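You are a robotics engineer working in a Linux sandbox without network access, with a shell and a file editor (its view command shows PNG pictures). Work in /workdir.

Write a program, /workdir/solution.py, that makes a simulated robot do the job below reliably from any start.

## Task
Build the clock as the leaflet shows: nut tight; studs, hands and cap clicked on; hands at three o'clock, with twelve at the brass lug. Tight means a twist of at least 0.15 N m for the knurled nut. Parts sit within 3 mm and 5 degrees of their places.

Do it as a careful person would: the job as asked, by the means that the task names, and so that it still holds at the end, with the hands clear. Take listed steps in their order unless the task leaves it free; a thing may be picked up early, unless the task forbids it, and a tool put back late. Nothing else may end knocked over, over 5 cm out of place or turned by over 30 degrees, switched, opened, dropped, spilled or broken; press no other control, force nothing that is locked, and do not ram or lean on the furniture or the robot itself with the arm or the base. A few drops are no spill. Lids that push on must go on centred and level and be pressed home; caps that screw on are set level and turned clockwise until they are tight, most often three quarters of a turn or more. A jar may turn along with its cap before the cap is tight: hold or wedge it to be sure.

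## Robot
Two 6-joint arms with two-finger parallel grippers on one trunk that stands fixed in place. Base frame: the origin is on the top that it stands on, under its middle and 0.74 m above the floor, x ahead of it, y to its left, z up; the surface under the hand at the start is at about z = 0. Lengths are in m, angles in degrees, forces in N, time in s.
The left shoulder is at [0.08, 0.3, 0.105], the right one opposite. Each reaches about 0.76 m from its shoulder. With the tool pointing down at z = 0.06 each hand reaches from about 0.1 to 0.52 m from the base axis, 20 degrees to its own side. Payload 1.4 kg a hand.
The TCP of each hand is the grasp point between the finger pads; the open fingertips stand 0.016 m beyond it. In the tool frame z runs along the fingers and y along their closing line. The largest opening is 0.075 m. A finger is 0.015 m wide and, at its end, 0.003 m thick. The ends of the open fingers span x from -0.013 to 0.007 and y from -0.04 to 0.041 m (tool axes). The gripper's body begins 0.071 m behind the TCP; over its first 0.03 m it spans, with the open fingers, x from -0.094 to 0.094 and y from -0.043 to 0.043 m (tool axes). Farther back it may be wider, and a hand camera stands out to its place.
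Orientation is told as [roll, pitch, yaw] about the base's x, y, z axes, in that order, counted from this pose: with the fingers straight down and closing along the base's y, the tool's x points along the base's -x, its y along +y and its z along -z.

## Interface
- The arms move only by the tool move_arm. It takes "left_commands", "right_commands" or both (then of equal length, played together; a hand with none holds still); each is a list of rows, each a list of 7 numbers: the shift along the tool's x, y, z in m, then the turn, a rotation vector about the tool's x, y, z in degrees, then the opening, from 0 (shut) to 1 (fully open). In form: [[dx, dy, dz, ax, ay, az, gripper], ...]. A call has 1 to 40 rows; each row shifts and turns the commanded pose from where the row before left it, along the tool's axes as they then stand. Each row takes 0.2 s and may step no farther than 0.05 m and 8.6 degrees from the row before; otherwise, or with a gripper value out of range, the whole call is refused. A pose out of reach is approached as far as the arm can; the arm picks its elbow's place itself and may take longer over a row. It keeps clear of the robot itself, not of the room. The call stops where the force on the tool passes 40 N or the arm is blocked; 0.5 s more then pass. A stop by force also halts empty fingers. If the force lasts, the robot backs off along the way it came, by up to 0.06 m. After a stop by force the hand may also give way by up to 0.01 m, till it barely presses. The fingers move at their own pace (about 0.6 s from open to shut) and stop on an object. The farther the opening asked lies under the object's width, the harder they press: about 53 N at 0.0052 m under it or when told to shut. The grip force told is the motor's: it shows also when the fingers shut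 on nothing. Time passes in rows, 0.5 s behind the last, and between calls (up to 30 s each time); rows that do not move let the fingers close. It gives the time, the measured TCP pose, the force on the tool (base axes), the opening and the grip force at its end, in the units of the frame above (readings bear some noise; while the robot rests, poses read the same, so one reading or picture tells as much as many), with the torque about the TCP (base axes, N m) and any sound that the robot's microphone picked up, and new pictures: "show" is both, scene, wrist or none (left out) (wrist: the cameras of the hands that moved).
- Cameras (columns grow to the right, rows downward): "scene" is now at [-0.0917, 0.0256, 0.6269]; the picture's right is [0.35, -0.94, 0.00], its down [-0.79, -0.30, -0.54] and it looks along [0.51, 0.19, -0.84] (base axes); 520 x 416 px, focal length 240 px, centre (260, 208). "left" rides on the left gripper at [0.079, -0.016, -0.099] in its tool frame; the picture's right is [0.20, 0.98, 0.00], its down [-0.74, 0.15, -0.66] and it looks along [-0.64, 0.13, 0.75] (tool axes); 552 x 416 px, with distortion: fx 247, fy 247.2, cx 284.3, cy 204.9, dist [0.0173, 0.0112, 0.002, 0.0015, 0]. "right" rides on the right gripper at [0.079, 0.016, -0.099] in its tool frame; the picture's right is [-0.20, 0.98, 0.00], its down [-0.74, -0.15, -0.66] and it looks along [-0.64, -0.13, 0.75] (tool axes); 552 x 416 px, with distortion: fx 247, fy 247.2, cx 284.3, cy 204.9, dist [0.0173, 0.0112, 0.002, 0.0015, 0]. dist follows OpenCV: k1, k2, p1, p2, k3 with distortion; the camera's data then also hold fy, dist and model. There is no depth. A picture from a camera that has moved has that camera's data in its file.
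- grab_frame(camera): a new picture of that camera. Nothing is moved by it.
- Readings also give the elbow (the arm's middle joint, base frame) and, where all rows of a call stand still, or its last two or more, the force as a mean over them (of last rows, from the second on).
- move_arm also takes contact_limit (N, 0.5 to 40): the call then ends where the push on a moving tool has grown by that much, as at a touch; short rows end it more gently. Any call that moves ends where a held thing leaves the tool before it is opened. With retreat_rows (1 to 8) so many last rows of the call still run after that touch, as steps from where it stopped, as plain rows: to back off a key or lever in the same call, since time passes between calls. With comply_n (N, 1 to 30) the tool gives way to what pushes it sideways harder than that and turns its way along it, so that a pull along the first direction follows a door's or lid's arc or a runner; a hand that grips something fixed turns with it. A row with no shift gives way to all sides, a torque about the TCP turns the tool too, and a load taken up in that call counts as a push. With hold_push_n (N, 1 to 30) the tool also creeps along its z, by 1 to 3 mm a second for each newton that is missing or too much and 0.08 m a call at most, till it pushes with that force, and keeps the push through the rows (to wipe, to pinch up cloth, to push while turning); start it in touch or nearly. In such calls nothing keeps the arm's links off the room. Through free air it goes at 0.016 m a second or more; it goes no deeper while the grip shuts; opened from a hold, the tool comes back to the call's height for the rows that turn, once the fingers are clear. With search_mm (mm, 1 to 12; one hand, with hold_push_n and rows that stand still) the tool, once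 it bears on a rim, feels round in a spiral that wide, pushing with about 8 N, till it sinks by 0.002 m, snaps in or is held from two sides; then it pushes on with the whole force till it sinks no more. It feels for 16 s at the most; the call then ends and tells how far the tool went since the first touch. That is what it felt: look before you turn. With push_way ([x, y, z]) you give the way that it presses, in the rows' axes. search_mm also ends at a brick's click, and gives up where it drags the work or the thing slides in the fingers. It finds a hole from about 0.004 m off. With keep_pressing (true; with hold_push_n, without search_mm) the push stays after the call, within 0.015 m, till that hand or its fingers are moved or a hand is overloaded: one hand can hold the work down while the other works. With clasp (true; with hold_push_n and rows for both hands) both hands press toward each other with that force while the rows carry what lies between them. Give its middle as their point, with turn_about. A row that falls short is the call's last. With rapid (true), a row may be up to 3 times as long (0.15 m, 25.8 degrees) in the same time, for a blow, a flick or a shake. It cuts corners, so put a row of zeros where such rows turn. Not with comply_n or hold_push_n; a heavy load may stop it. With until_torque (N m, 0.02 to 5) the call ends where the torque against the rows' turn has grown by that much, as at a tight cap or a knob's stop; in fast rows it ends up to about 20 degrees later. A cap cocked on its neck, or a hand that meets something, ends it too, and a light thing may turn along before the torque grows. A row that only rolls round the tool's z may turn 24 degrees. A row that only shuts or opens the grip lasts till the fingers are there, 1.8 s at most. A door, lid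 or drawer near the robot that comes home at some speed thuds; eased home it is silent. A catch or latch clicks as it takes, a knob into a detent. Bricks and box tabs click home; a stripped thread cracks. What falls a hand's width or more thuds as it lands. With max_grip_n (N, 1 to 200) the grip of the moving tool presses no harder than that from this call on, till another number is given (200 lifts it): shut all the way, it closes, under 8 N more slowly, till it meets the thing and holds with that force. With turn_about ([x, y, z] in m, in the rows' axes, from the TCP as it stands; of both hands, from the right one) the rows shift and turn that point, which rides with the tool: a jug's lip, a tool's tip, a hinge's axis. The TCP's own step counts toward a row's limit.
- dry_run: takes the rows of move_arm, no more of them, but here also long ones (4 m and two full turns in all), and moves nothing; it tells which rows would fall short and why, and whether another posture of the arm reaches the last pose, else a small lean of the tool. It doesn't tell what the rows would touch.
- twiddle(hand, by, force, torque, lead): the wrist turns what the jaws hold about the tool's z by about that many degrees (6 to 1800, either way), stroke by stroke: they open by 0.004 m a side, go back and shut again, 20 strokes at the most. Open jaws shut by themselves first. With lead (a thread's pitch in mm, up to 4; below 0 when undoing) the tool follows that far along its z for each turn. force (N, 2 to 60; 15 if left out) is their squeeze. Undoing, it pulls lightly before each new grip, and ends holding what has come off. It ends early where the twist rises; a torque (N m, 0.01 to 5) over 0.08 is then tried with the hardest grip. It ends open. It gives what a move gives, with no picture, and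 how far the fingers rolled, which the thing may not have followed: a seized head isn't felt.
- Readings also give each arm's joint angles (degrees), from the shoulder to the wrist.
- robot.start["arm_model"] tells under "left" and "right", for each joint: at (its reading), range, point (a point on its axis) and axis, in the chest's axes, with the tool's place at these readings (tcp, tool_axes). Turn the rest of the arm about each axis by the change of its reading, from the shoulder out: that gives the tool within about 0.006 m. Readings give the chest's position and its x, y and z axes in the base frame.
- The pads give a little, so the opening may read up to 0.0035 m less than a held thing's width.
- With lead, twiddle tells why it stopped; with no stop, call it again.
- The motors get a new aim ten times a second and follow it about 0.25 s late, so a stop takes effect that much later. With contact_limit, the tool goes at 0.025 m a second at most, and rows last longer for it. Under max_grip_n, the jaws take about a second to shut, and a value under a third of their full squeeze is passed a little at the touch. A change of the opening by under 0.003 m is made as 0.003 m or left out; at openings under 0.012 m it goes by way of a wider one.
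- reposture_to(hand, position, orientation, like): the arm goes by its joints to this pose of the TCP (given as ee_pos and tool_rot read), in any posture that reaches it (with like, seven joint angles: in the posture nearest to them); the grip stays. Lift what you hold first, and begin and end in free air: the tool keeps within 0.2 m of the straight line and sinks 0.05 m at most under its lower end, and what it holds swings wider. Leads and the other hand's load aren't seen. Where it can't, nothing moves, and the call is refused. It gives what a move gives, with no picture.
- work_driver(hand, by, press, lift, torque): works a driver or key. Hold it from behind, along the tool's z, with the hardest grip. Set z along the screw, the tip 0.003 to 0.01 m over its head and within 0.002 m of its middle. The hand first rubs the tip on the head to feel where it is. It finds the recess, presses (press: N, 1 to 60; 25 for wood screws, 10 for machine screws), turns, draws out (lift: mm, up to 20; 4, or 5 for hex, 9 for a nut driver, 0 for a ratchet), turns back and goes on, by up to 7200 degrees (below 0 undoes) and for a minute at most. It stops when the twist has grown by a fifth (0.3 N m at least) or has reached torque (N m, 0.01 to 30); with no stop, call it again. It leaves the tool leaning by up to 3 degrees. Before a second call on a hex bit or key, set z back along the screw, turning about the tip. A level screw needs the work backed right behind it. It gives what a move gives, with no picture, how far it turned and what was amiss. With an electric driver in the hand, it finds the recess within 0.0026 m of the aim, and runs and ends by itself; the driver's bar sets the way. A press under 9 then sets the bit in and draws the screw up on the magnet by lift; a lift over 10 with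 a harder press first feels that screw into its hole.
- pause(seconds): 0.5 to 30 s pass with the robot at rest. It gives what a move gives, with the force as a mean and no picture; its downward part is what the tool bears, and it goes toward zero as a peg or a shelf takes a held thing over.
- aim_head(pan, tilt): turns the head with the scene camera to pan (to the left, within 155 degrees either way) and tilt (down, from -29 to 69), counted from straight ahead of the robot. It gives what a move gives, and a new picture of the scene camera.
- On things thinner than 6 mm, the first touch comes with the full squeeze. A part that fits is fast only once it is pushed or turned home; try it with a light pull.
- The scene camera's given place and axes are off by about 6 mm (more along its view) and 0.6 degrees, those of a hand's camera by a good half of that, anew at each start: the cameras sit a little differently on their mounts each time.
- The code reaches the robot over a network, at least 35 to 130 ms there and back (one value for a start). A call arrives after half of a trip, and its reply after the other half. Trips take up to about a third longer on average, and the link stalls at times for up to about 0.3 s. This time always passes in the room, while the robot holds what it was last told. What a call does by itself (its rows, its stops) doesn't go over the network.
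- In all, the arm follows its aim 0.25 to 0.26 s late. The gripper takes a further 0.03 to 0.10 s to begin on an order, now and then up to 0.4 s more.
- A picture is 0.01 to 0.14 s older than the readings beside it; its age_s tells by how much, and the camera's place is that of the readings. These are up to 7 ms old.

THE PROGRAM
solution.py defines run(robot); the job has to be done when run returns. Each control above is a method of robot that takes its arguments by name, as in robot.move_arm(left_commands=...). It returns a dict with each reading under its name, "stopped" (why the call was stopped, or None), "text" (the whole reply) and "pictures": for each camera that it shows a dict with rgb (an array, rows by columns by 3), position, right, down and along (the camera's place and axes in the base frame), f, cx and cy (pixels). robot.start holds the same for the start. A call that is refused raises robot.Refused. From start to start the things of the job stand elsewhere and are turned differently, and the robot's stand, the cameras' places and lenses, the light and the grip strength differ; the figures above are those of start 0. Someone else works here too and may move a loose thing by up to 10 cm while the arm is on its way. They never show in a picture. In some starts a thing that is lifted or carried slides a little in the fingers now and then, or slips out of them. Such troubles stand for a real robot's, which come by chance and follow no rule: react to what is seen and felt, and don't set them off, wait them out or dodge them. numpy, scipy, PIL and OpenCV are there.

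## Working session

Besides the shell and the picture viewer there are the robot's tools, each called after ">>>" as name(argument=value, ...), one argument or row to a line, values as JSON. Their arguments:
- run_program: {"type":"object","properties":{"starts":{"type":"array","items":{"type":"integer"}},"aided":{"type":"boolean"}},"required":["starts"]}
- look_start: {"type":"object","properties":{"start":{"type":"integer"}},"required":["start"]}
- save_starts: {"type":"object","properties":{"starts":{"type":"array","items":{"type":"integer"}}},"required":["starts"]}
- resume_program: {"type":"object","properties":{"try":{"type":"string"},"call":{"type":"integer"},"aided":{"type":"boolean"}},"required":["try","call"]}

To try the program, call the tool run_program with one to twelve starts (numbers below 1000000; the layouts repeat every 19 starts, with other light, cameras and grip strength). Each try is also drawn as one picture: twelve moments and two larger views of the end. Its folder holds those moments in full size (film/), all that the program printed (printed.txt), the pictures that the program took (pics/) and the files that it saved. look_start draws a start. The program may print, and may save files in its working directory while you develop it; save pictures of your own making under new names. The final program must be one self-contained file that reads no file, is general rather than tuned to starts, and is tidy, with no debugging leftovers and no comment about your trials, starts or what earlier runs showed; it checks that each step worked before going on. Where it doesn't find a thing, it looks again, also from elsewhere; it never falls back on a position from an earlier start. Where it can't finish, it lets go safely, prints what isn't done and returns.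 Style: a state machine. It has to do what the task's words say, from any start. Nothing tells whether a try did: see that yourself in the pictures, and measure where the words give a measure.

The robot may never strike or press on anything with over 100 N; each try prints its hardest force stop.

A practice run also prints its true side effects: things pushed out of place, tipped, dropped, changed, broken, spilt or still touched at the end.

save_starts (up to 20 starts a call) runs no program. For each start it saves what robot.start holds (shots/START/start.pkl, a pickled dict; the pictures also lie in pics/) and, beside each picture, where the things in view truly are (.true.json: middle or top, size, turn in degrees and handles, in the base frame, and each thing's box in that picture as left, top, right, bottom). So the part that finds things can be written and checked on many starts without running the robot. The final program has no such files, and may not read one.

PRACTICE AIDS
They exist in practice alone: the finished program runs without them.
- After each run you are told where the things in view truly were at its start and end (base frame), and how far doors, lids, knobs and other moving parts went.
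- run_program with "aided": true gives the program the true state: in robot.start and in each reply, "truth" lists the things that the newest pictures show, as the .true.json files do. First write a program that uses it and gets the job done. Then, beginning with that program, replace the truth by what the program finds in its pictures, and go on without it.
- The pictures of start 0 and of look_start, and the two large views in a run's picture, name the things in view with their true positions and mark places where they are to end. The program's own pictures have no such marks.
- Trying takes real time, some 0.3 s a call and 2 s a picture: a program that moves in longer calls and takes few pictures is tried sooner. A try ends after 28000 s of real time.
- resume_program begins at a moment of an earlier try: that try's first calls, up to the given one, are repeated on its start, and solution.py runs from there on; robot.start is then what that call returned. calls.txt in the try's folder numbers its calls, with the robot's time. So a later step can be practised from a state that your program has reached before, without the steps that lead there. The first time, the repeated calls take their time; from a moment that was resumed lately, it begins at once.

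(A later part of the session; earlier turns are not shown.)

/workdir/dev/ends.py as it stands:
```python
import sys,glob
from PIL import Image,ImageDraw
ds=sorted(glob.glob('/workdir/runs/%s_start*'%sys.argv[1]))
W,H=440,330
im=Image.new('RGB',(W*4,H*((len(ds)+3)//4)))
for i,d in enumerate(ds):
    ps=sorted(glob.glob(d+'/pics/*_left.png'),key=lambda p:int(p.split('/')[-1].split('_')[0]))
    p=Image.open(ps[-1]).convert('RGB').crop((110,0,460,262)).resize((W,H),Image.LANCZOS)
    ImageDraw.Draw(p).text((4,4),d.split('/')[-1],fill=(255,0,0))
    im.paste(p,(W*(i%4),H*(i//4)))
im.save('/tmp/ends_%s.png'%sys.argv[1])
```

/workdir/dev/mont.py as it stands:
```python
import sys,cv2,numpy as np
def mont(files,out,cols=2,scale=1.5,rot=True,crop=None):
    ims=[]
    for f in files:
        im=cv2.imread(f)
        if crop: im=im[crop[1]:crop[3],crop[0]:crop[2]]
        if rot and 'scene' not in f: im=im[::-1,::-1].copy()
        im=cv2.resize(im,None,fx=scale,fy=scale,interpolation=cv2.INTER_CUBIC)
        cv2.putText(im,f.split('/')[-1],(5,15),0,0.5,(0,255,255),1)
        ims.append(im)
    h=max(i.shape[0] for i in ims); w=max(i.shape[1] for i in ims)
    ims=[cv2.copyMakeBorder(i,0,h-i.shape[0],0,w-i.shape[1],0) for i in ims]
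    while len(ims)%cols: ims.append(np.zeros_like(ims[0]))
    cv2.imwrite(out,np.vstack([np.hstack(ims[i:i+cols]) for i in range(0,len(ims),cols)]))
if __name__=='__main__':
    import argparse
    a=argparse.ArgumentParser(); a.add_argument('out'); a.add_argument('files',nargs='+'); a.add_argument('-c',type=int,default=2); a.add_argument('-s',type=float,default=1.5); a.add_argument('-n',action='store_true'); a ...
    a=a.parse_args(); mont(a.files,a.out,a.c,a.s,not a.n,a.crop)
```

>>> run_program(
  starts=[133,142,143,144,145,146,147,148,149,150,151,152],
)

```text
start 133: the program ran to its end; ended at 1008 s after 681 calls; force stops 0; side effects: none; picture: runs/060_start133/film.png
truly, at the start (base frame, m): clock movement middle [0.394, -0.02, 0.027], turned 31.0 degrees; poured clock face middle [0.239, 0.381, 0.034], turned -89.0 degrees; washer middle [0.23, -0.026, 0.018], turned -65.0 degrees; knurled nut middle [0.255, -0.08, 0.019], turned -65.0 degrees; hour stud middle [0.119, -0.072, 0.022], turned -65.0 degrees; hour stud middle [0.137, -0.111, 0.022], turned -65.0 degrees; hour stud middle [0.156, -0.151, 0.022], turned -65.0 degrees; hour stud middle [0.175, -0.191, 0.022], turned -65.0 degrees; hour hand middle [0.197, -0.049, 0.019], turned -65.0 degrees; minute hand middle [0.196, -0.141, 0.019], turned 25.0 degrees; clock case middle [0.307, 0.15, 0.021], turned -90.0 degrees; clock leaflet middle [0.614, 0.157, 0.133], turned -88.0 degrees; long frame rail middle [0.282, 0.505, 0.011], turned 0.0 degrees; peg board middle [0.202, -0.105, 0.01], turned -65.0 degrees; short frame rail middle [0.282, 0.554, 0.011], turned 0.0 degrees; long frame rail middle [0.282, 0.603, 0.011], turned 0.0 degrees
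truly, at the end (base frame, m): poured clock face middle [0.286, 0.152, 0.03], turned -91.0 degrees; washer middle [0.286, 0.153, 0.035], turned -37.0 degrees; knurled nut middle [0.286, 0.152, 0.04], turned -42.0 degrees; hour stud middle [0.35, 0.15, 0.04], turned -10.0 degrees; hour stud middle [0.285, 0.088, 0.04], turned -28.0 degrees; hour stud middle [0.222, 0.154, 0.04], turned -118.0 degrees; hour stud middle [0.288, 0.216, 0.04], turned 12.0 degrees; hour hand middle [0.285, 0.135, 0.048], turned -92.0 degrees; minute hand middle [0.316, 0.152, 0.054], turned -91.0 degrees; centre cap middle [0.286, 0.152, 0.063], turned -38.0 degrees; long frame rail middle [0.282, 0.505, 0.011], turned 0.0 degrees; short frame rail middle [0.282, 0.554, 0.011], turned 0.0 degrees; long frame rail middle [0.282, 0.603, 0.011], turned 0.0 degrees; drying puck middle [0.239, 0.381, 0.015], turned -108.0 degrees; short frame rail middle [0.282, 0.652, 0.011], turned 0.0 degrees; peg board middle [0.202, -0.105, 0.01], turned -65.0 degrees
Setback: the minute hand is not where it lay.
The clock is built.

start 142: the program ran to its end; ended at 1093 s after 740 calls; force stops 0; side effects: none; picture: runs/060_start142/film.png
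truly, at the start (base frame, m): clock movement middle [0.305, -0.196, 0.027], turned -59.0 degrees; poured clock face middle [0.317, 0.363, 0.034], turned -100.0 degrees; washer middle [0.417, 0.023, 0.018], turned -86.0 degrees; knurled nut middle [0.421, -0.036, 0.019], turned -86.0 degrees; hour stud middle [0.3, -0.022, 0.022], turned -86.0 degrees; hour stud middle [0.303, -0.066, 0.022], turned -86.0 degrees; hour stud middle [0.306, -0.11, 0.022], turned -86.0 degrees; hour hand middle [0.378, 0.014, 0.019], turned -86.0 degrees; minute hand middle [0.343, -0.072, 0.019], turned 4.0 degrees; centre cap middle [0.425, -0.096, 0.021], turned -86.0 degrees; drying puck middle [0.317, 0.363, 0.015], turned -120.0 degrees; clock case middle [0.357, 0.15, 0.021], turned -90.0 degrees; long frame rail middle [0.332, 0.505, 0.011], turned 0.0 degrees; clock leaflet middle [0.651, 0.251, 0.133], turned -98.0 degrees; peg board middle [0.363, -0.04, 0.01], turned -86.0 degrees; short frame rail middle [0.332, 0.554, 0.011], turned 0.0 degrees
truly, at the end (base frame, m): poured clock face middle [0.337, 0.152, 0.03], turned -91.0 degrees; washer middle [0.337, 0.153, 0.035], turned -137.0 degrees; knurled nut middle [0.337, 0.152, 0.04], turned -20.0 degrees; hour stud middle [0.401, 0.15, 0.04], turned -60.0 degrees; hour stud middle [0.335, 0.088, 0.04], turned -69.0 degrees; hour stud middle [0.273, 0.153, 0.04], turned -19.0 degrees; hour stud middle [0.338, 0.216, 0.04], turned 62.0 degrees; hour hand middle [0.337, 0.135, 0.048], turned -91.0 degrees; minute hand middle [0.367, 0.151, 0.054], turned -91.0 degrees; centre cap middle [0.337, 0.152, 0.063], turned -17.0 degrees; long frame rail middle [0.332, 0.505, 0.011], turned 0.0 degrees; short frame rail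 middle [0.332, 0.554, 0.011], turned 0.0 degrees; long frame rail middle [0.332, 0.603, 0.011], turned 0.0 degrees; short frame rail middle [0.332, 0.652, 0.011], turned 0.0 degrees; drying puck middle [0.317, 0.363, 0.015], turned -120.0 degrees; peg board middle [0.362, -0.04, 0.01], turned -86.0 degrees
Setback: the left hand was stopped in row 3 (left hand): the held thing left the tool.
Setback: the fingers did not close on the hour hand.
Setback: the minute hand has been moved.
The clock is built.

start 143: the program ran to its end; ended at 1174 s after 809 calls; force stops 0; side effects: none; picture: runs/060_start143/film.png
truly, at the start (base frame, m): clock movement middle [0.148, 0.034, 0.027], turned 43.0 degrees; poured clock face middle [0.25, 0.294, 0.034], turned -105.0 degrees; washer middle [0.432, -0.13, 0.018], turned -95.0 degrees; knurled nut middle [0.427, -0.189, 0.019], turned -95.0 degrees; hour hand middle [0.392, -0.133, 0.019], turned -95.0 degrees; minute hand middle [0.344, -0.212, 0.019], turned -5.0 degrees; centre cap middle [0.421, -0.249, 0.021], turned -95.0 degrees; peg board middle [0.368, -0.184, 0.01], turned -95.0 degrees; long frame rail middle [0.332, 0.455, 0.011], turned 0.0 degrees; clock case middle [0.357, 0.1, 0.021], turned -90.0 degrees; short frame rail middle [0.332, 0.504, 0.011], turned 0.0 degrees; clock leaflet middle [0.615, 0.147, 0.133], turned -79.0 degrees; long frame rail middle [0.332, 0.553, 0.011], turned 0.0 degrees; short frame rail middle [0.332, 0.602, 0.011], turned 0.0 degrees
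truly, at the end (base frame, m): poured clock face middle [0.338, 0.102, 0.03], turned -91.0 degrees; washer middle [0.338, 0.101, 0.035], turned -34.0 degrees; knurled nut middle [0.338, 0.101, 0.04], turned -40.0 degrees; hour stud middle [0.401, 0.1, 0.04], turned 38.0 degrees; hour stud middle [0.336, 0.037, 0.04], turned -52.0 degrees; hour stud middle [0.273, 0.103, 0.04], turned -44.0 degrees; hour stud middle [0.339, 0.165, 0.04], turned -17.0 degrees; hour hand middle [0.337, 0.084, 0.048], turned -92.0 degrees; minute hand middle [0.368, 0.101, 0.054], turned -92.0 degrees; centre cap middle [0.338, 0.101, 0.063], turned -22.0 degrees; peg board middle [0.368, -0.184, 0.01], turned -95.0 degrees; long frame rail middle [0.332, 0.553, 0.011], turned 0.0 degrees; short frame rail middle [0.332, 0.504, 0.011], turned 0.0 degrees; short frame rail middle [0.332, 0.602, 0.011], turned 0.0 degrees; long frame rail middle [0.332, 0.455, 0.011], turned 0.0 degrees; drying puck middle [0.25, 0.294, 0.015], turned -125.0 degrees
The clock is built.

start 144: the program ran to its end; ended at 995 s after 680 calls; force stops 0; side effects: none; picture: runs/060_start144/film.png
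truly, at the start (base frame, m): clock movement middle [0.5, 0.004, 0.027], turned 25.0 degrees; poured clock face middle [0.387, 0.367, 0.034], turned -99.0 degrees; washer middle [0.354, -0.009, 0.018], turned -71.0 degrees; knurled nut middle [0.373, -0.066, 0.019], turned -71.0 degrees; hour hand middle [0.318, -0.029, 0.019], turned -71.0 degrees; minute hand middle [0.308, -0.12, 0.019], turned 19.0 degrees; centre cap middle [0.393, -0.122, 0.021], turned -71.0 degrees; drying puck middle [0.387, 0.367, 0.015], turned -119.0 degrees; clock case middle [0.357, 0.15, 0.021], turned -90.0 degrees; long frame rail middle [0.332, 0.505, 0.011], turned 0.0 degrees; peg board middle [0.318, -0.085, 0.01], turned -71.0 degrees; short frame rail middle [0.332, 0.554, 0.011], turned 0.0 degrees; long frame rail middle [0.332, 0.603, 0.011], turned 0.0 degrees; clock leaflet middle [0.67, 0.08, 0.133], turned -93.0 degrees; short frame rail middle [0.332, 0.652, 0.011], turned 0.0 degrees
truly, at the end (base frame, m): poured clock face middle [0.336, 0.153, 0.03], turned -91.0 degrees; washer middle [0.336, 0.153, 0.035], turned -54.0 degrees; knurled nut middle [0.336, 0.152, 0.04], turned 27.0 degrees; hour stud middle [0.4, 0.15, 0.04], turned -32.0 degrees; hour stud middle [0.335, 0.088, 0.04], turned -46.0 degrees; hour stud middle [0.272, 0.154, 0.04], turned 48.0 degrees; hour stud middle [0.338, 0.216, 0.04], turned 12.0 degrees; hour hand middle [0.336, 0.135, 0.048], turned -91.0 degrees; minute hand middle [0.366, 0.152, 0.054], turned -91.0 degrees; centre cap middle [0.336, 0.152, 0.063], turned 4.0 degrees; short frame rail middle [0.332, 0.554, 0.011], turned 0.0 degrees; long frame rail middle [0.332, 0.505, 0.011], turned 0.0 degrees; long frame rail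 middle [0.332, 0.603, 0.011], turned 0.0 degrees; short frame rail middle [0.332, 0.652, 0.011], turned 0.0 degrees; peg board middle [0.318, -0.085, 0.01], turned -71.0 degrees; drying puck middle [0.387, 0.365, 0.015], turned -119.0 degrees
Setback: the movement is not to be found.
The clock is built.

start 145: the program ran to its end; ended at 938 s after 668 calls; force stops 0; side effects: none; picture: runs/060_start145/film.png
truly, at the start (base frame, m): clock movement middle [0.444, 0.02, 0.027], turned 175.0 degrees; poured clock face middle [0.256, 0.348, 0.034], turned -70.0 degrees; washer middle [0.197, 0.004, 0.018], turned -58.0 degrees; knurled nut middle [0.229, -0.047, 0.019], turned -58.0 degrees; hour hand middle [0.167, -0.024, 0.019], turned -58.0 degrees; minute hand middle [0.178, -0.115, 0.019], turned 32.0 degrees; clock case middle [0.357, 0.15, 0.021], turned -90.0 degrees; long frame rail middle [0.332, 0.505, 0.011], turned 0.0 degrees; clock leaflet middle [0.628, 0.201, 0.133], turned -86.0 degrees; short frame rail middle [0.332, 0.554, 0.011], turned 0.0 degrees; long frame rail middle [0.332, 0.603, 0.011], turned 0.0 degrees; peg board middle [0.18, -0.078, 0.01], turned -58.0 degrees; short frame rail middle [0.332, 0.652, 0.011], turned 0.0 degrees
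truly, at the end (base frame, m): poured clock face middle [0.336, 0.153, 0.03], turned -91.0 degrees; washer middle [0.336, 0.153, 0.035], turned -22.0 degrees; knurled nut middle [0.336, 0.153, 0.04], turned 52.0 degrees; hour stud middle [0.4, 0.15, 0.04], turned -102.0 degrees; hour stud middle [0.335, 0.088, 0.04], turned -12.0 degrees; hour stud middle [0.272, 0.154, 0.04], turned -42.0 degrees; hour stud middle [0.338, 0.216, 0.04], turned 5.0 degrees; hour hand middle [0.336, 0.136, 0.048], turned -91.0 degrees; minute hand middle [0.366, 0.152, 0.054], turned -91.0 degrees; centre cap middle [0.336, 0.153, 0.063], turned 38.0 degrees; long frame rail middle [0.332, 0.505, 0.011], turned 0.0 degrees; short frame rail middle [0.332, 0.554, 0.011], turned 0.0 degrees; long frame rail middle [0.332, 0.603, 0.011], turned 0.0 degrees; drying puck middle [0.256, 0.345, 0.015], turned -89.0 degrees; short frame rail middle [0.332, 0.652, 0.011], turned 0.0 degrees; peg board middle [0.18, -0.079, 0.01], turned -58.0 degrees
The clock is built.

start 146: the program ran to its end; ended at 1021 s after 727 calls; force stops 0; side effects: none; picture: runs/060_start146/film.png
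truly, at the start (base frame, m): clock movement middle [0.272, -0.272, 0.027], turned 63.0 degrees; poured clock face middle [0.375, 0.345, 0.034], turned -79.0 degrees; washer middle [0.373, 0.004, 0.018], turned -98.0 degrees; knurled nut middle [0.364, -0.056, 0.019], turned -98.0 degrees; hour stud middle [0.249, -0.017, 0.022], turned -98.0 degrees; hour stud middle [0.237, -0.105, 0.022], turned -98.0 degrees; hour hand middle [0.332, 0.002, 0.019], turned -98.0 degrees; minute hand middle [0.281, -0.074, 0.019], turned -8.0 degrees; drying puck middle [0.375, 0.345, 0.015], turned -99.0 degrees; clock case middle [0.357, 0.15, 0.021], turned -90.0 degrees; clock leaflet middle [0.615, 0.265, 0.133], turned -89.0 degrees; long frame rail middle [0.332, 0.505, 0.011], turned 0.0 degrees; short frame rail middle [0.332, 0.554, 0.011], turned 0.0 degrees; peg board middle [0.306, -0.048, 0.01], turned -98.0 degrees; long frame rail middle [0.332, 0.603, 0.011], turned 0.0 degrees; short frame rail middle [0.332, 0.652, 0.011], turned 0.0 degrees
truly, at the end (base frame, m): poured clock face middle [0.337, 0.152, 0.03], turned -91.0 degrees; washer middle [0.337, 0.152, 0.035], turned -158.0 degrees; knurled nut middle [0.337, 0.152, 0.04], turned 175.0 degrees; hour stud middle [0.401, 0.15, 0.04], turned -66.0 degrees; hour stud middle [0.335, 0.088, 0.04], turned -76.0 degrees; hour stud middle [0.273, 0.153, 0.04], turned -69.0 degrees; hour stud middle [0.338, 0.216, 0.04], turned 43.0 degrees; hour hand middle [0.337, 0.135, 0.048], turned -91.0 degrees; minute hand middle [0.367, 0.151, 0.054], turned -91.0 degrees; centre cap middle [0.337, 0.152, 0.063], turned -38.0 degrees; short frame rail middle [0.332, 0.554, 0.011], turned 0.0 degrees; long frame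 rail middle [0.332, 0.505, 0.011], turned 0.0 degrees; long frame rail middle [0.332, 0.603, 0.011], turned 0.0 degrees; short frame rail middle [0.332, 0.652, 0.011], turned 0.0 degrees; peg board middle [0.305, -0.047, 0.01], turned -98.0 degrees; drying puck middle [0.371, 0.338, 0.015], turned -99.0 degrees
Setback: the left hand was stopped in row 3 (left hand): the held thing left the tool.
Setback: the fingers did not close on the hour hand.
Setback: the cap is not where it lay.
The clock is built.

start 147: the program ran to its end; ended at 1031 s after 692 calls; force stops 0; side effects: none; picture: runs/060_start147/film.png
truly, at the start (base frame, m): clock movement middle [0.476, 0.007, 0.027], turned 138.0 degrees; poured clock face middle [0.328, 0.367, 0.034], turned -105.0 degrees; washer middle [0.307, 0.006, 0.018], turned -74.0 degrees; knurled nut middle [0.324, -0.052, 0.019], turned -74.0 degrees; hour hand middle [0.271, -0.012, 0.019], turned -74.0 degrees; minute hand middle [0.255, -0.103, 0.019], turned 16.0 degrees; drying puck middle [0.328, 0.367, 0.015], turned -125.0 degrees; clock case middle [0.357, 0.15, 0.021], turned -90.0 degrees; long frame rail middle [0.332, 0.505, 0.011], turned 0.0 degrees; short frame rail middle [0.332, 0.554, 0.011], turned 0.0 degrees; peg board middle [0.268, -0.068, 0.01], turned -74.0 degrees; long frame rail middle [0.332, 0.603, 0.011], turned 0.0 degrees; short frame rail middle [0.332, 0.652, 0.011], turned 0.0 degrees; clock leaflet middle [0.666, 0.025, 0.133], turned -88.0 degrees
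truly, at the end (base frame, m): poured clock face middle [0.337, 0.152, 0.03], turned -91.0 degrees; washer middle [0.338, 0.151, 0.035], turned -52.0 degrees; knurled nut middle [0.338, 0.151, 0.04], turned -6.0 degrees; hour stud middle [0.401, 0.15, 0.04], turned -30.0 degrees; hour stud middle [0.336, 0.087, 0.04], turned -43.0 degrees; hour stud middle [0.273, 0.153, 0.04], turned 22.0 degrees; hour stud middle [0.339, 0.215, 0.04], turned -47.0 degrees; hour hand middle [0.337, 0.135, 0.048], turned -92.0 degrees; minute hand middle [0.368, 0.151, 0.054], turned -91.0 degrees; centre cap middle [0.338, 0.151, 0.063], turned -53.0 degrees; short frame rail middle [0.332, 0.554, 0.011], turned 0.0 degrees; long frame rail middle [0.332, 0.505, 0.011], turned 0.0 degrees; long frame rail middle [0.332, 0.603, 0.011], turned 0.0 degrees; short frame rail middle [0.332, 0.652, 0.011], turned 0.0 degrees; drying puck middle [0.328, 0.367, 0.015], turned -125.0 degrees; peg board middle [0.267, -0.068, 0.01], turned -74.0 degrees
The clock is built.

start 148: the program ran to its end; ended at 287 s after 125 calls; force stops 0; side effects: none; picture: runs/060_start148/film.png
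truly, at the start (base frame, m): clock movement middle [0.163, -0.226, 0.027], turned 16.0 degrees; poured clock face middle [0.283, 0.364, 0.034], turned -103.0 degrees; washer middle [0.329, -0.009, 0.018], turned -102.0 degrees; knurled nut middle [0.317, -0.068, 0.019], turned -102.0 degrees; hour hand middle [0.289, -0.008, 0.019], turned -102.0 degrees; minute hand middle [0.233, -0.081, 0.019], turned -12.0 degrees; clock case middle [0.307, 0.15, 0.021], turned -90.0 degrees; long frame rail middle [0.282, 0.505, 0.011], turned 0.0 degrees; clock leaflet middle [0.563, 0.092, 0.133], turned -81.0 degrees; short frame rail middle [0.282, 0.554, 0.011], turned 0.0 degrees; peg board middle [0.26, -0.056, 0.01], turned -102.0 degrees; long frame rail middle [0.282, 0.603, 0.011], turned 0.0 degrees; short frame rail middle [0.282, 0.652, 0.011], turned 0.0 degrees
truly, at the end (base frame, m): clock movement middle [0.157, -0.284, 0.027], turned 16.0 degrees; poured clock face middle [0.283, 0.364, 0.034], turned -103.0 degrees; washer middle [0.329, -0.009, 0.018], turned -102.0 degrees; knurled nut middle [0.317, -0.068, 0.019], turned -102.0 degrees; hour hand middle [0.289, -0.008, 0.019], turned -102.0 degrees; minute hand middle [0.233, -0.081, 0.019], turned -12.0 degrees; centre cap middle [0.305, -0.126, 0.021], turned -102.0 degrees; long frame rail middle [0.282, 0.505, 0.011], turned 0.0 degrees; short frame rail middle [0.282, 0.554, 0.011], turned 0.0 degrees; long frame rail middle [0.282, 0.603, 0.011], turned 0.0 degrees; short frame rail middle [0.282, 0.652, 0.011], turned 0.0 degrees; peg board middle [0.26, -0.056, 0.01], turned -102.0 degrees; back board middle [0.282, 0.83, 0.016], turned -90.0 degrees; clock case middle [0.307, 0.15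, 0.021], turned -90.0 degrees
Setback: the movement is not to be found.
Setback: the right hand cannot reach the place.
Setback: the right hand cannot reach the place.
Setback: the movement lies out of reach.
Setback: the movement lies out of reach.
Setback: the movement lies out of reach.
Setback: the movement lies out of reach.
Setback: the movement lies out of reach.
Setback: the movement lies out of reach.
Setback: the movement lies out of reach.
Setback: the movement lies out of reach.
Setback: the movement lies out of reach.
Not fitted: movement, face, washer, nut, stud at 12, stud at 3, stud at 6, stud at 9, hour hand, minute hand, cap.
What went wrong: the movement is not to be found; the right hand cannot reach the place; the movement lies out of reach.

start 149: the program ran to its end; ended at 1233 s after 866 calls; force stops 0; side effects: none; picture: runs/060_start149/film.png
truly, at the start (base frame, m): clock movement middle [0.417, -0.027, 0.027], turned 163.0 degrees; poured clock face middle [0.372, 0.354, 0.034], turned -61.0 degrees; washer middle [0.268, -0.036, 0.018], turned -60.0 degrees; knurled nut middle [0.298, -0.088, 0.019], turned -60.0 degrees; hour stud middle [0.161, -0.09, 0.022], turned -60.0 degrees; hour stud middle [0.183, -0.128, 0.022], turned -60.0 degrees; hour stud middle [0.205, -0.166, 0.022], turned -60.0 degrees; hour stud middle [0.226, -0.205, 0.022], turned -60.0 degrees; hour hand middle [0.237, -0.062, 0.019], turned -60.0 degrees; minute hand middle [0.243, -0.153, 0.019], turned 30.0 degrees; drying puck middle [0.372, 0.354, 0.015], turned -81.0 degrees; clock case middle [0.357, 0.15, 0.021], turned -90.0 degrees; long frame rail middle [0.332, 0.505, 0.011], turned 0.0 degrees; peg board middle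 [0.247, -0.117, 0.01], turned -60.0 degrees; short frame rail middle [0.332, 0.554, 0.011], turned 0.0 degrees; clock leaflet middle [0.62, 0.068, 0.133], turned -92.0 degrees
truly, at the end (base frame, m): poured clock face middle [0.336, 0.152, 0.03], turned -91.0 degrees; washer middle [0.336, 0.152, 0.035], turned -29.0 degrees; knurled nut middle [0.336, 0.152, 0.04], turned 17.0 degrees; hour stud middle [0.401, 0.15, 0.04], turned -8.0 degrees; hour stud middle [0.335, 0.088, 0.04], turned 36.0 degrees; hour stud middle [0.273, 0.153, 0.04], turned -6.0 degrees; hour stud middle [0.338, 0.216, 0.04], turned 145.0 degrees; hour hand middle [0.336, 0.135, 0.048], turned -91.0 degrees; minute hand middle [0.366, 0.151, 0.054], turned -91.0 degrees; centre cap middle [0.336, 0.152, 0.063], turned 11.0 degrees; long frame rail middle [0.332, 0.505, 0.011], turned 0.0 degrees; short frame rail middle [0.332, 0.554, 0.011], turned 0.0 degrees; long frame rail middle [0.332, 0.603, 0.011], turned 0.0 degrees; peg board middle [0.246, -0.116, 0.01], turned -60.0 degrees; short frame rail middle [0.332, 0.652, 0.011], turned 0.0 degrees; drying puck middle [0.371, 0.351, 0.015], turned -80.0 degrees
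Setback: the left hand was stopped in row 6 (left hand): the held thing left the tool.
Setback: the stud at 9 had toppled and has been turned over.
Setback: the stud at 9 had toppled and has been turned over.
Setback: the left hand was stopped in row 4 (left hand): the held thing left the tool.
The clock is built.

start 150: the program ran to its end; ended at 1172 s after 783 calls; force stops 0; side effects: none; picture: runs/060_start150/film.png
truly, at the start (base frame, m): clock movement middle [0.405, -0.12, 0.027], turned -138.0 degrees; poured clock face middle [0.265, 0.317, 0.034], turned -78.0 degrees; washer middle [0.317, -0.104, 0.018], turned -91.0 degrees; knurled nut middle [0.316, -0.164, 0.019], turned -91.0 degrees; hour stud middle [0.197, -0.096, 0.022], turned -91.0 degrees; hour stud middle [0.197, -0.14, 0.022], turned -91.0 degrees; hour stud middle [0.196, -0.184, 0.022], turned -91.0 degrees; hour stud middle [0.195, -0.228, 0.022], turned -91.0 degrees; hour hand middle [0.277, -0.111, 0.019], turned -91.0 degrees; minute hand middle [0.236, -0.193, 0.019], turned -1.0 degrees; long frame rail middle [0.332, 0.455, 0.011], turned 0.0 degrees; clock leaflet middle [0.608, 0.203, 0.133], turned -102.0 degrees; peg board middle [0.258, -0.163, 0.01], turned -91.0 degrees; clock case middle [0.357, 0.1, 0.021], turned -90.0 degrees; short frame rail middle [0.332, 0.504, 0.011], turned 0.0 degrees; long frame rail middle [0.332, 0.553, 0.011], turned 0.0 degrees
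truly, at the end (base frame, m): poured clock face middle [0.336, 0.102, 0.03], turned -91.0 degrees; washer middle [0.336, 0.102, 0.035], turned 21.0 degrees; knurled nut middle [0.336, 0.102, 0.04], turned -47.0 degrees; hour stud middle [0.401, 0.1, 0.04], turned -51.0 degrees; hour stud middle [0.335, 0.038, 0.04], turned 14.0 degrees; hour stud middle [0.273, 0.103, 0.04], turned -26.0 degrees; hour stud middle [0.338, 0.166, 0.04], turned 32.0 degrees; hour hand middle [0.336, 0.085, 0.048], turned -91.0 degrees; minute hand middle [0.366, 0.102, 0.054], turned -91.0 degrees; centre cap middle [0.336, 0.102, 0.063], turned -10.0 degrees; peg board middle [0.257, -0.164, 0.01], turned -91.0 degrees; short frame rail middle [0.332, 0.504, 0.011], turned 0.0 degrees; long frame rail middle [0.332, 0.553, 0.011], turned 0.0 degrees; long frame rail middle [0.332, 0.455, 0.011], turned 0.0 degrees; short frame rail middle [0.332, 0.602, 0.011], turned 0.0 degrees; drying puck middle [0.265, 0.316, 0.015], turned -97.0 degrees
Setback: the nut is not where it lay.
The clock is built.

start 151: the program ran to its end; ended at 917 s after 611 calls; force stops 0; side effects: none; picture: runs/060_start151/film.png
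truly, at the start (base frame, m): clock movement middle [0.394, -0.043, 0.027], turned 42.0 degrees; poured clock face middle [0.246, 0.358, 0.034], turned -64.0 degrees; washer middle [0.234, -0.012, 0.018], turned -105.0 degrees; knurled nut middle [0.218, -0.07, 0.019], turned -105.0 degrees; hour stud middle [0.12, 0.026, 0.022], turned -105.0 degrees; hour stud middle [0.108, -0.017, 0.022], turned -105.0 degrees; hour stud middle [0.097, -0.059, 0.022], turned -105.0 degrees; hour stud middle [0.085, -0.102, 0.022], turned -105.0 degrees; hour hand middle [0.194, -0.008, 0.019], turned -105.0 degrees; minute hand middle [0.133, -0.078, 0.019], turned -15.0 degrees; clock case middle [0.307, 0.15, 0.021], turned -90.0 degrees; clock leaflet middle [0.582, 0.173, 0.133], turned -94.0 degrees; long frame rail middle [0.282, 0.505, 0.011], turned 0.0 degrees; short frame rail middle [0.282, 0.554, 0.011], turned 0.0 degrees; long frame rail middle [0.282, 0.603, 0.011], turned 0.0 degrees; peg board middle [0.162, -0.054, 0.01], turned -105.0 degrees
truly, at the end (base frame, m): poured clock face middle [0.287, 0.152, 0.03], turned -91.0 degrees; washer middle [0.287, 0.151, 0.035], turned -79.0 degrees; knurled nut middle [0.287, 0.152, 0.04], turned -82.0 degrees; hour stud middle [0.351, 0.15, 0.04], turned -54.0 degrees; hour stud middle [0.285, 0.088, 0.04], turned -67.0 degrees; hour stud middle [0.223, 0.153, 0.04], turned -168.0 degrees; hour stud middle [0.288, 0.216, 0.04], turned -115.0 degrees; hour hand middle [0.287, 0.135, 0.048], turned -92.0 degrees; minute hand middle [0.317, 0.151, 0.054], turned -92.0 degrees; centre cap middle [0.287, 0.152, 0.063], turned 8.0 degrees; long frame rail middle [0.282, 0.505, 0.011], turned 0.0 degrees; short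 frame rail middle [0.282, 0.554, 0.011], turned 0.0 degrees; long frame rail middle [0.282, 0.603, 0.011], turned 0.0 degrees; short frame rail middle [0.282, 0.652, 0.011], turned 0.0 degrees; drying puck middle [0.247, 0.355, 0.015], turned -84.0 degrees; peg board middle [0.162, -0.054, 0.01], turned -105.0 degrees
Setback: the face has not gone down over the pins.
The clock is built.

start 152: the program ran to its end; ended at 995 s after 691 calls; force stops 0; side effects: none; picture: runs/060_start152/film.png
truly, at the start (base frame, m): clock movement middle [0.394, -0.02, 0.027], turned 31.0 degrees; poured clock face middle [0.239, 0.381, 0.034], turned -89.0 degrees; washer middle [0.23, -0.026, 0.018], turned -65.0 degrees; knurled nut middle [0.255, -0.08, 0.019], turned -65.0 degrees; hour stud middle [0.119, -0.072, 0.022], turned -65.0 degrees; hour stud middle [0.137, -0.111, 0.022], turned -65.0 degrees; hour stud middle [0.156, -0.151, 0.022], turned -65.0 degrees; hour stud middle [0.175, -0.191, 0.022], turned -65.0 degrees; hour hand middle [0.197, -0.049, 0.019], turned -65.0 degrees; minute hand middle [0.196, -0.141, 0.019], turned 25.0 degrees; clock case middle [0.307, 0.15, 0.021], turned -90.0 degrees; clock leaflet middle [0.614, 0.157, 0.133], turned -88.0 degrees; long frame rail middle [0.282, 0.505, 0.011], turned 0.0 degrees; peg board middle [0.202, -0.105, 0.01], turned -65.0 degrees; short frame rail middle [0.282, 0.554, 0.011], turned 0.0 degrees; long frame rail middle [0.282, 0.603, 0.011], turned 0.0 degrees
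truly, at the end (base frame, m): poured clock face middle [0.287, 0.151, 0.03], turned -91.0 degrees; washer middle [0.287, 0.151, 0.035], turned -35.0 degrees; knurled nut middle [0.287, 0.151, 0.04], turned -43.0 degrees; hour stud middle [0.351, 0.15, 0.04], turned -9.0 degrees; hour stud middle [0.286, 0.087, 0.04], turned -28.0 degrees; hour stud middle [0.224, 0.152, 0.04], turned -120.0 degrees; hour stud middle [0.289, 0.215, 0.04], turned 13.0 degrees; hour hand middle [0.287, 0.134, 0.048], turned -92.0 degrees; minute hand middle [0.317, 0.151, 0.054], turned -91.0 degrees; centre cap middle [0.287, 0.151, 0.063], turned -42.0 degrees; long frame rail middle [0.282, 0.505, 0.011], turned 0.0 degrees; short frame rail middle [0.282, 0.554, 0.011], turned 0.0 degrees; long frame rail middle [0.282, 0.603, 0.011], turned 0.0 degrees; drying puck middle [0.239, 0.38, 0.015], turned -108.0 degrees; short frame rail middle [0.282, 0.652, 0.011], turned 0.0 degrees; peg board middle [0.202, -0.105, 0.01], turned -65.0 degrees
The clock is built.
```

```bash
cd /workdir; ls runs/060_start148/pics | grep png | tr '\n' ' '; echo; sed -n 24,75p runs/060_start148/calls.txt | tr '\n' ';'; P=runs/060_start148/pics; python dev/mont.py /tmp/m.png $(ls $P/*scene.png | sed -n 2,3p) $(ls $P/*right.png | sed -n 7,10p) -c 3 -s 1; python dev/ends.py 060
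```

```text
000_left.png 000_right.png 000_scene.png 004_scene.png 007_left.png 009_left.png 012_left.png 014_left.png 018_right.png 021_right.png 024_right.png 026_right.png 029_right.png 034_left.png 038_right.png 042_left.png 045_left.png 051_scene.png 053_right.png 060_scene.png 062_left.png 066_right.png 073_scene.png 075_right.png 081_scene.png 083_right.png 088_scene.png 090_left.png 094_right.png 100_scene.png 102_right.png 108_scene.png 110_right.png 115_scene.png 117_left.png 121_right.png 126_scene.png 128_right.png 132_scene.png 134_right.png 139_scene.png 141_left.png 144_right.png 
24 73.6 s move_arm;25 73.7 s grab_frame;26 81.0 s move_arm;27 84.7 s move_arm;28 84.7 s grab_frame;29 89.4 s move_arm;30 93.2 s move_arm;31 93.2 s grab_frame;32 95.5 s move_arm;33 95.5 s grab_frame;34 97.1 s move_arm;35 98.3 s move_arm;36 99.5 s move_arm;37 103.3 s move_arm;38 104.3 s aim_head;39 107.4 s move_arm;40 107.5 s grab_frame;41 110.0 s move_arm;42 110.8 s move_arm;43 112.1 s move_arm;44 113.3 s move_arm;45 115.7 s move_arm;46 117.0 s aim_head;47 121.5 s move_arm;48 121.5 s grab_frame;49 126.2 s move_arm;50 128.6 s move_arm;51 128.6 s grab_frame;52 136.1 s move_arm;53 136.8 s move_arm;54 138.0 s move_arm;55 139.0 s move_arm;56 142.6 s move_arm;57 144.3 s aim_head;58 147.3 s move_arm;59 147.3 s grab_frame;60 150.0 s move_arm;61 151.2 s move_arm;62 152.1 s move_arm;63 154.6 s move_arm;64 155.9 s aim_head;65 161.2 s move_arm;66 161.2 s grab_frame;67 164.0 s move_arm;68 165.2 s move_arm;69 169.4 s move_arm;70 170.8 s aim_head;71 175.2 s move_arm;72 175.2 s grab_frame;73 179.9 s move_arm;74 184.5 s move_arm;75 184.5 s grab_frame;
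```

View /tmp/m.png

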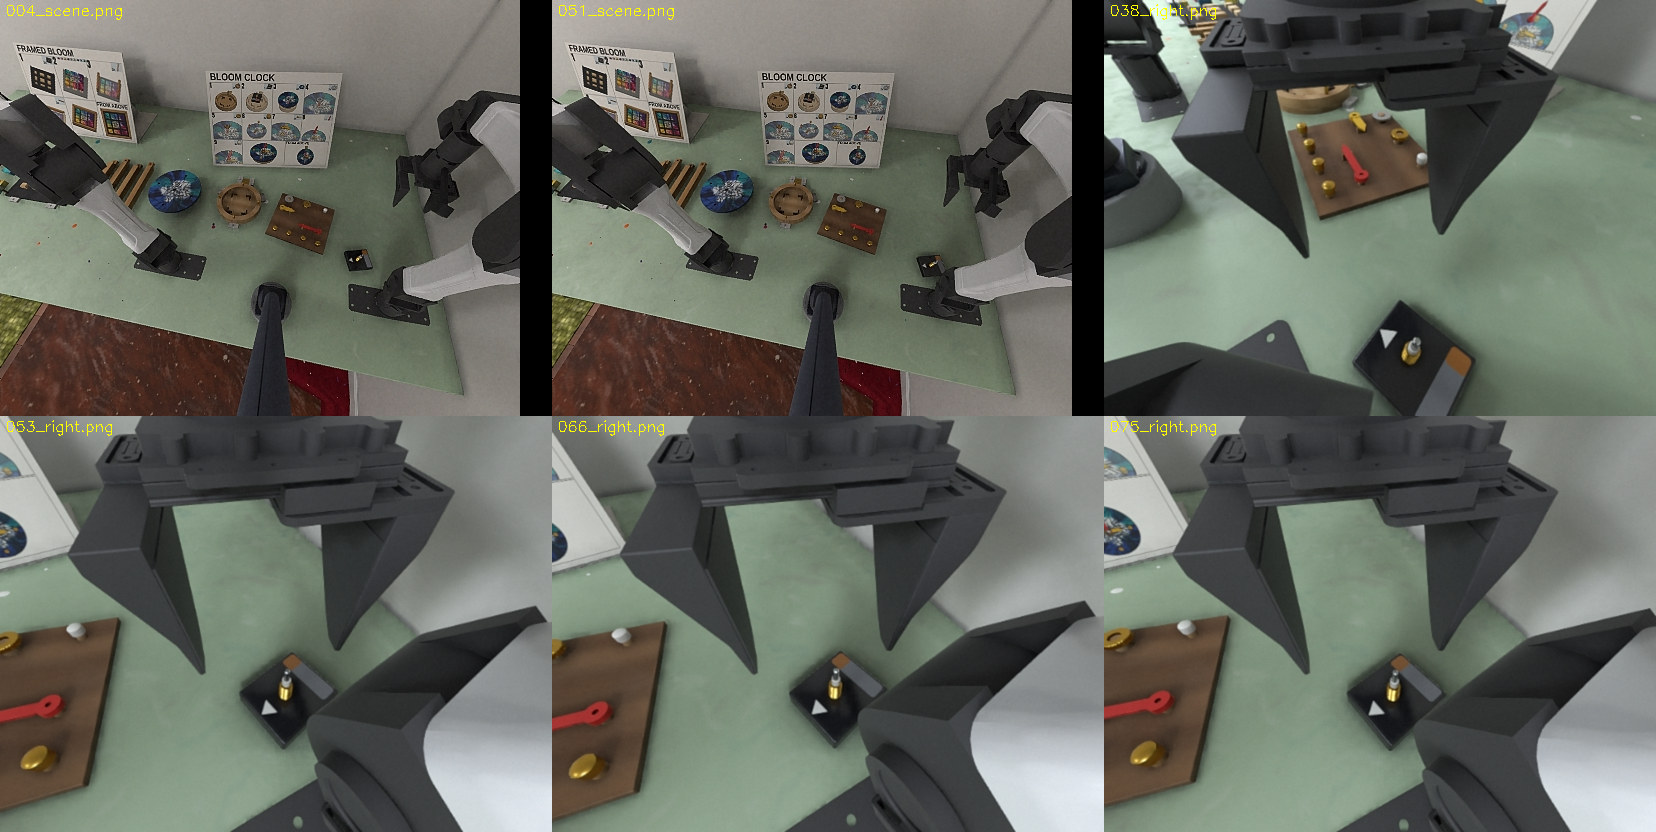

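```bash
cd /workdir && cmp solution.py dev/final_060.py && echo same && wc -l solution.py && ls runs | tail -15 && ls -la /tmp/ends_060.png
```

```text
same
2073 solution.py
059_start139
059_start140
059_start141
060_start133
060_start142
060_start143
060_start144
060_start145
060_start146
060_start147
060_start148
060_start149
060_start150
060_start151
060_start152
-rw-r--r-- 1 agent agent 2279467 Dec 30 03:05 /tmp/ends_060.png
```

View /tmp/ends_060.png

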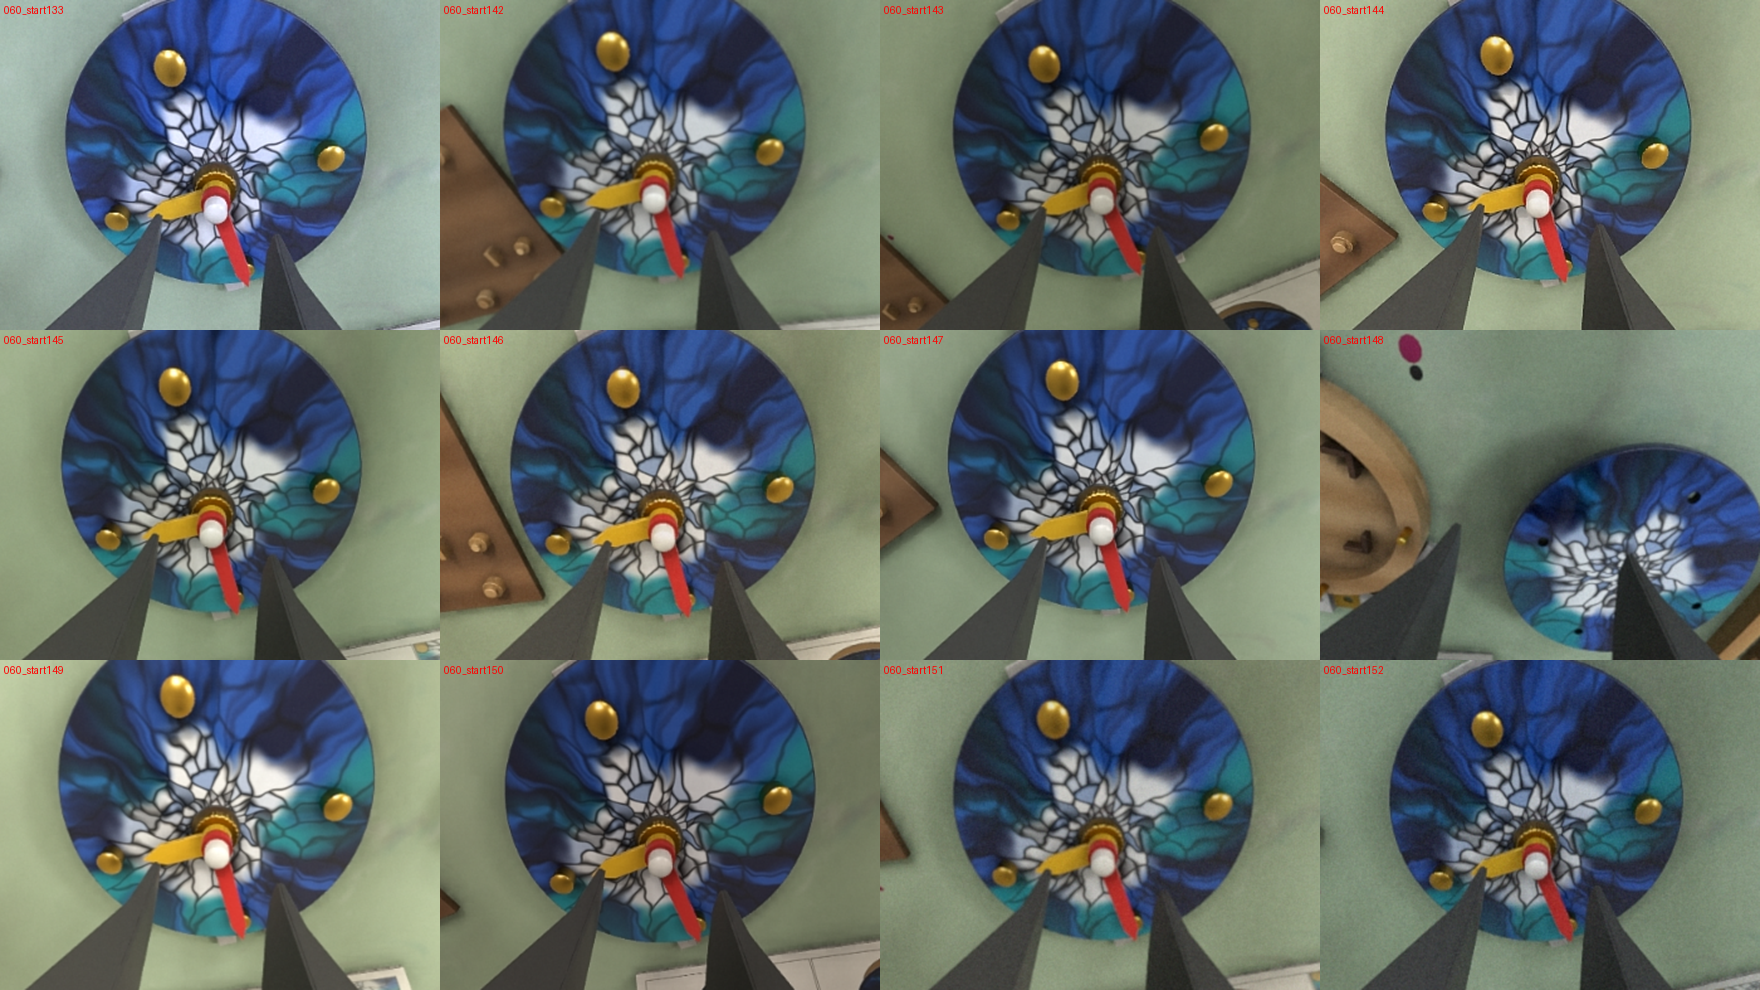

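```bash
cd /workdir && ls runs/060_start148 && cat runs/060_start148/printed.txt | head -40 && cat runs/060_start148/calls.txt | cut -c1-200 | head -60 && cat dev/dry.py
```

```text
calls.txt
film
film.png
pics
printed.txt
solution.py
Setback: the movement is not to be found.
Setback: the right hand cannot reach the place.
Setback: the right hand cannot reach the place.
Setback: the movement lies out of reach.
Setback: the movement lies out of reach.
Setback: the movement lies out of reach.
Setback: the movement lies out of reach.
Setback: the movement lies out of reach.
Setback: the movement lies out of reach.
Setback: the movement lies out of reach.
Setback: the movement lies out of reach.
Setback: the movement lies out of reach.
Not fitted: movement, face, washer, nut, stud at 12, stud at 3, stud at 6, stud at 9, hour hand, minute hand, cap.
What went wrong: the movement is not to be found; the right hand cannot reach the place; the movement lies out of reach.
1 4.2 s move_arm
2 6.5 s move_arm
3 7.5 s aim_head
4 13.0 s move_arm
5 13.1 s grab_frame
6 16.8 s move_arm
7 16.8 s grab_frame
8 23.7 s move_arm
9 23.8 s grab_frame
10 27.4 s move_arm
11 27.5 s grab_frame
12 37.5 s move_arm
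13 40.9 s move_arm
14 41.0 s grab_frame
15 44.6 s move_arm
16 44.7 s grab_frame
17 51.6 s move_arm
18 51.7 s grab_frame
19 55.3 s move_arm
20 55.4 s grab_frame
21 61.0 s move_arm
22 61.0 s grab_frame
23 66.4 s move_arm
24 73.6 s move_arm
25 73.7 s grab_frame
26 81.0 s move_arm
27 84.7 s move_arm
28 84.7 s grab_frame
29 89.4 s move_arm
30 93.2 s move_arm
31 93.2 s grab_frame
32 95.5 s move_arm
33 95.5 s grab_frame
34 97.1 s move_arm
35 98.3 s move_arm
36 99.5 s move_arm
37 103.3 s move_arm
38 104.3 s aim_head
39 107.4 s move_arm
40 107.5 s grab_frame
41 110.0 s move_arm
42 110.8 s move_arm
43 112.1 s move_arm
44 113.3 s move_arm
45 115.7 s move_arm
46 117.0 s aim_head
47 121.5 s move_arm
48 121.5 s grab_frame
49 126.2 s move_arm
50 128.6 s move_arm
51 128.6 s grab_frame
52 136.1 s move_arm
53 136.8 s move_arm
54 138.0 s move_arm
55 139.0 s move_arm
56 142.6 s move_arm
57 144.3 s aim_head
58 147.3 s move_arm
59 147.3 s grab_frame
60 150.0 s move_arm

def _dry(self):
    rig = self.rig; rng = np.random.default_rng(1); out = []
    rig.park(rig.right); rig.park(rig.left)
    for arm in (rig.left, rig.right):
        n = 0; sgn = 1 if arm is rig.left else -1
        while n < 170:
            a, r = rng.uniform(-120, 30) * DEG * sgn, rng.uniform(0.07, 0.2)
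            p = arm.pivots[0] * [1, 1, 0] + r * level(a)
            if n % 3 == 2: p = np.array([rng.uniform(0.03, 0.16), rng.uniform(-0.16, 0.16), 0])
            tool = upright(p + rng.choice([0.002, 0.037]) * UP, arm.bearing(p) + rng.uniform(-110, 110) * DEG, rng.choice([0, 0, 10, -10, 20, -20, 28]) * DEG)
            j = arm.posture(tool)
            if arm.leeway(j) < 3 * DEG: continue
            h = rig.headroom(arm, j)
            if not -0.01 < h < 0.06: continue
            n += 1
            aims = [arm.aim] + [arm.chain(q)[0] for q in (*np.linspace(arm.joints, arm.drawn_in(j) * [1, 0, 0, 0, 1, 1] + arm.joints * [0, 1, 1, 1, 0, 0], 8)[1:], )]
            up = rig.aloft(arm, tool, 0.08)
            if up is not None: aims.append(arm.chain(up)[0])
            aims.append(arm.chain(j)[0])
            rows = [[*map(float, d[:3]), *map(float, np.degrees(d[3:])), 0.43] for d in (difference(a, b) for a, b in zip(aims, aims[1:]))]
            try: t = self.robot._r.dry_run(**{arm.side + '_commands': rows})['text']
            except Exception as e: t = 'REFUSED ' + str(e)
            out.append((arm.side, j, tool, h, len(rows), t))
    pickle.dump(out, open('dry.pkl', 'wb'))
    return State.END
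Job.examine = _dry
```

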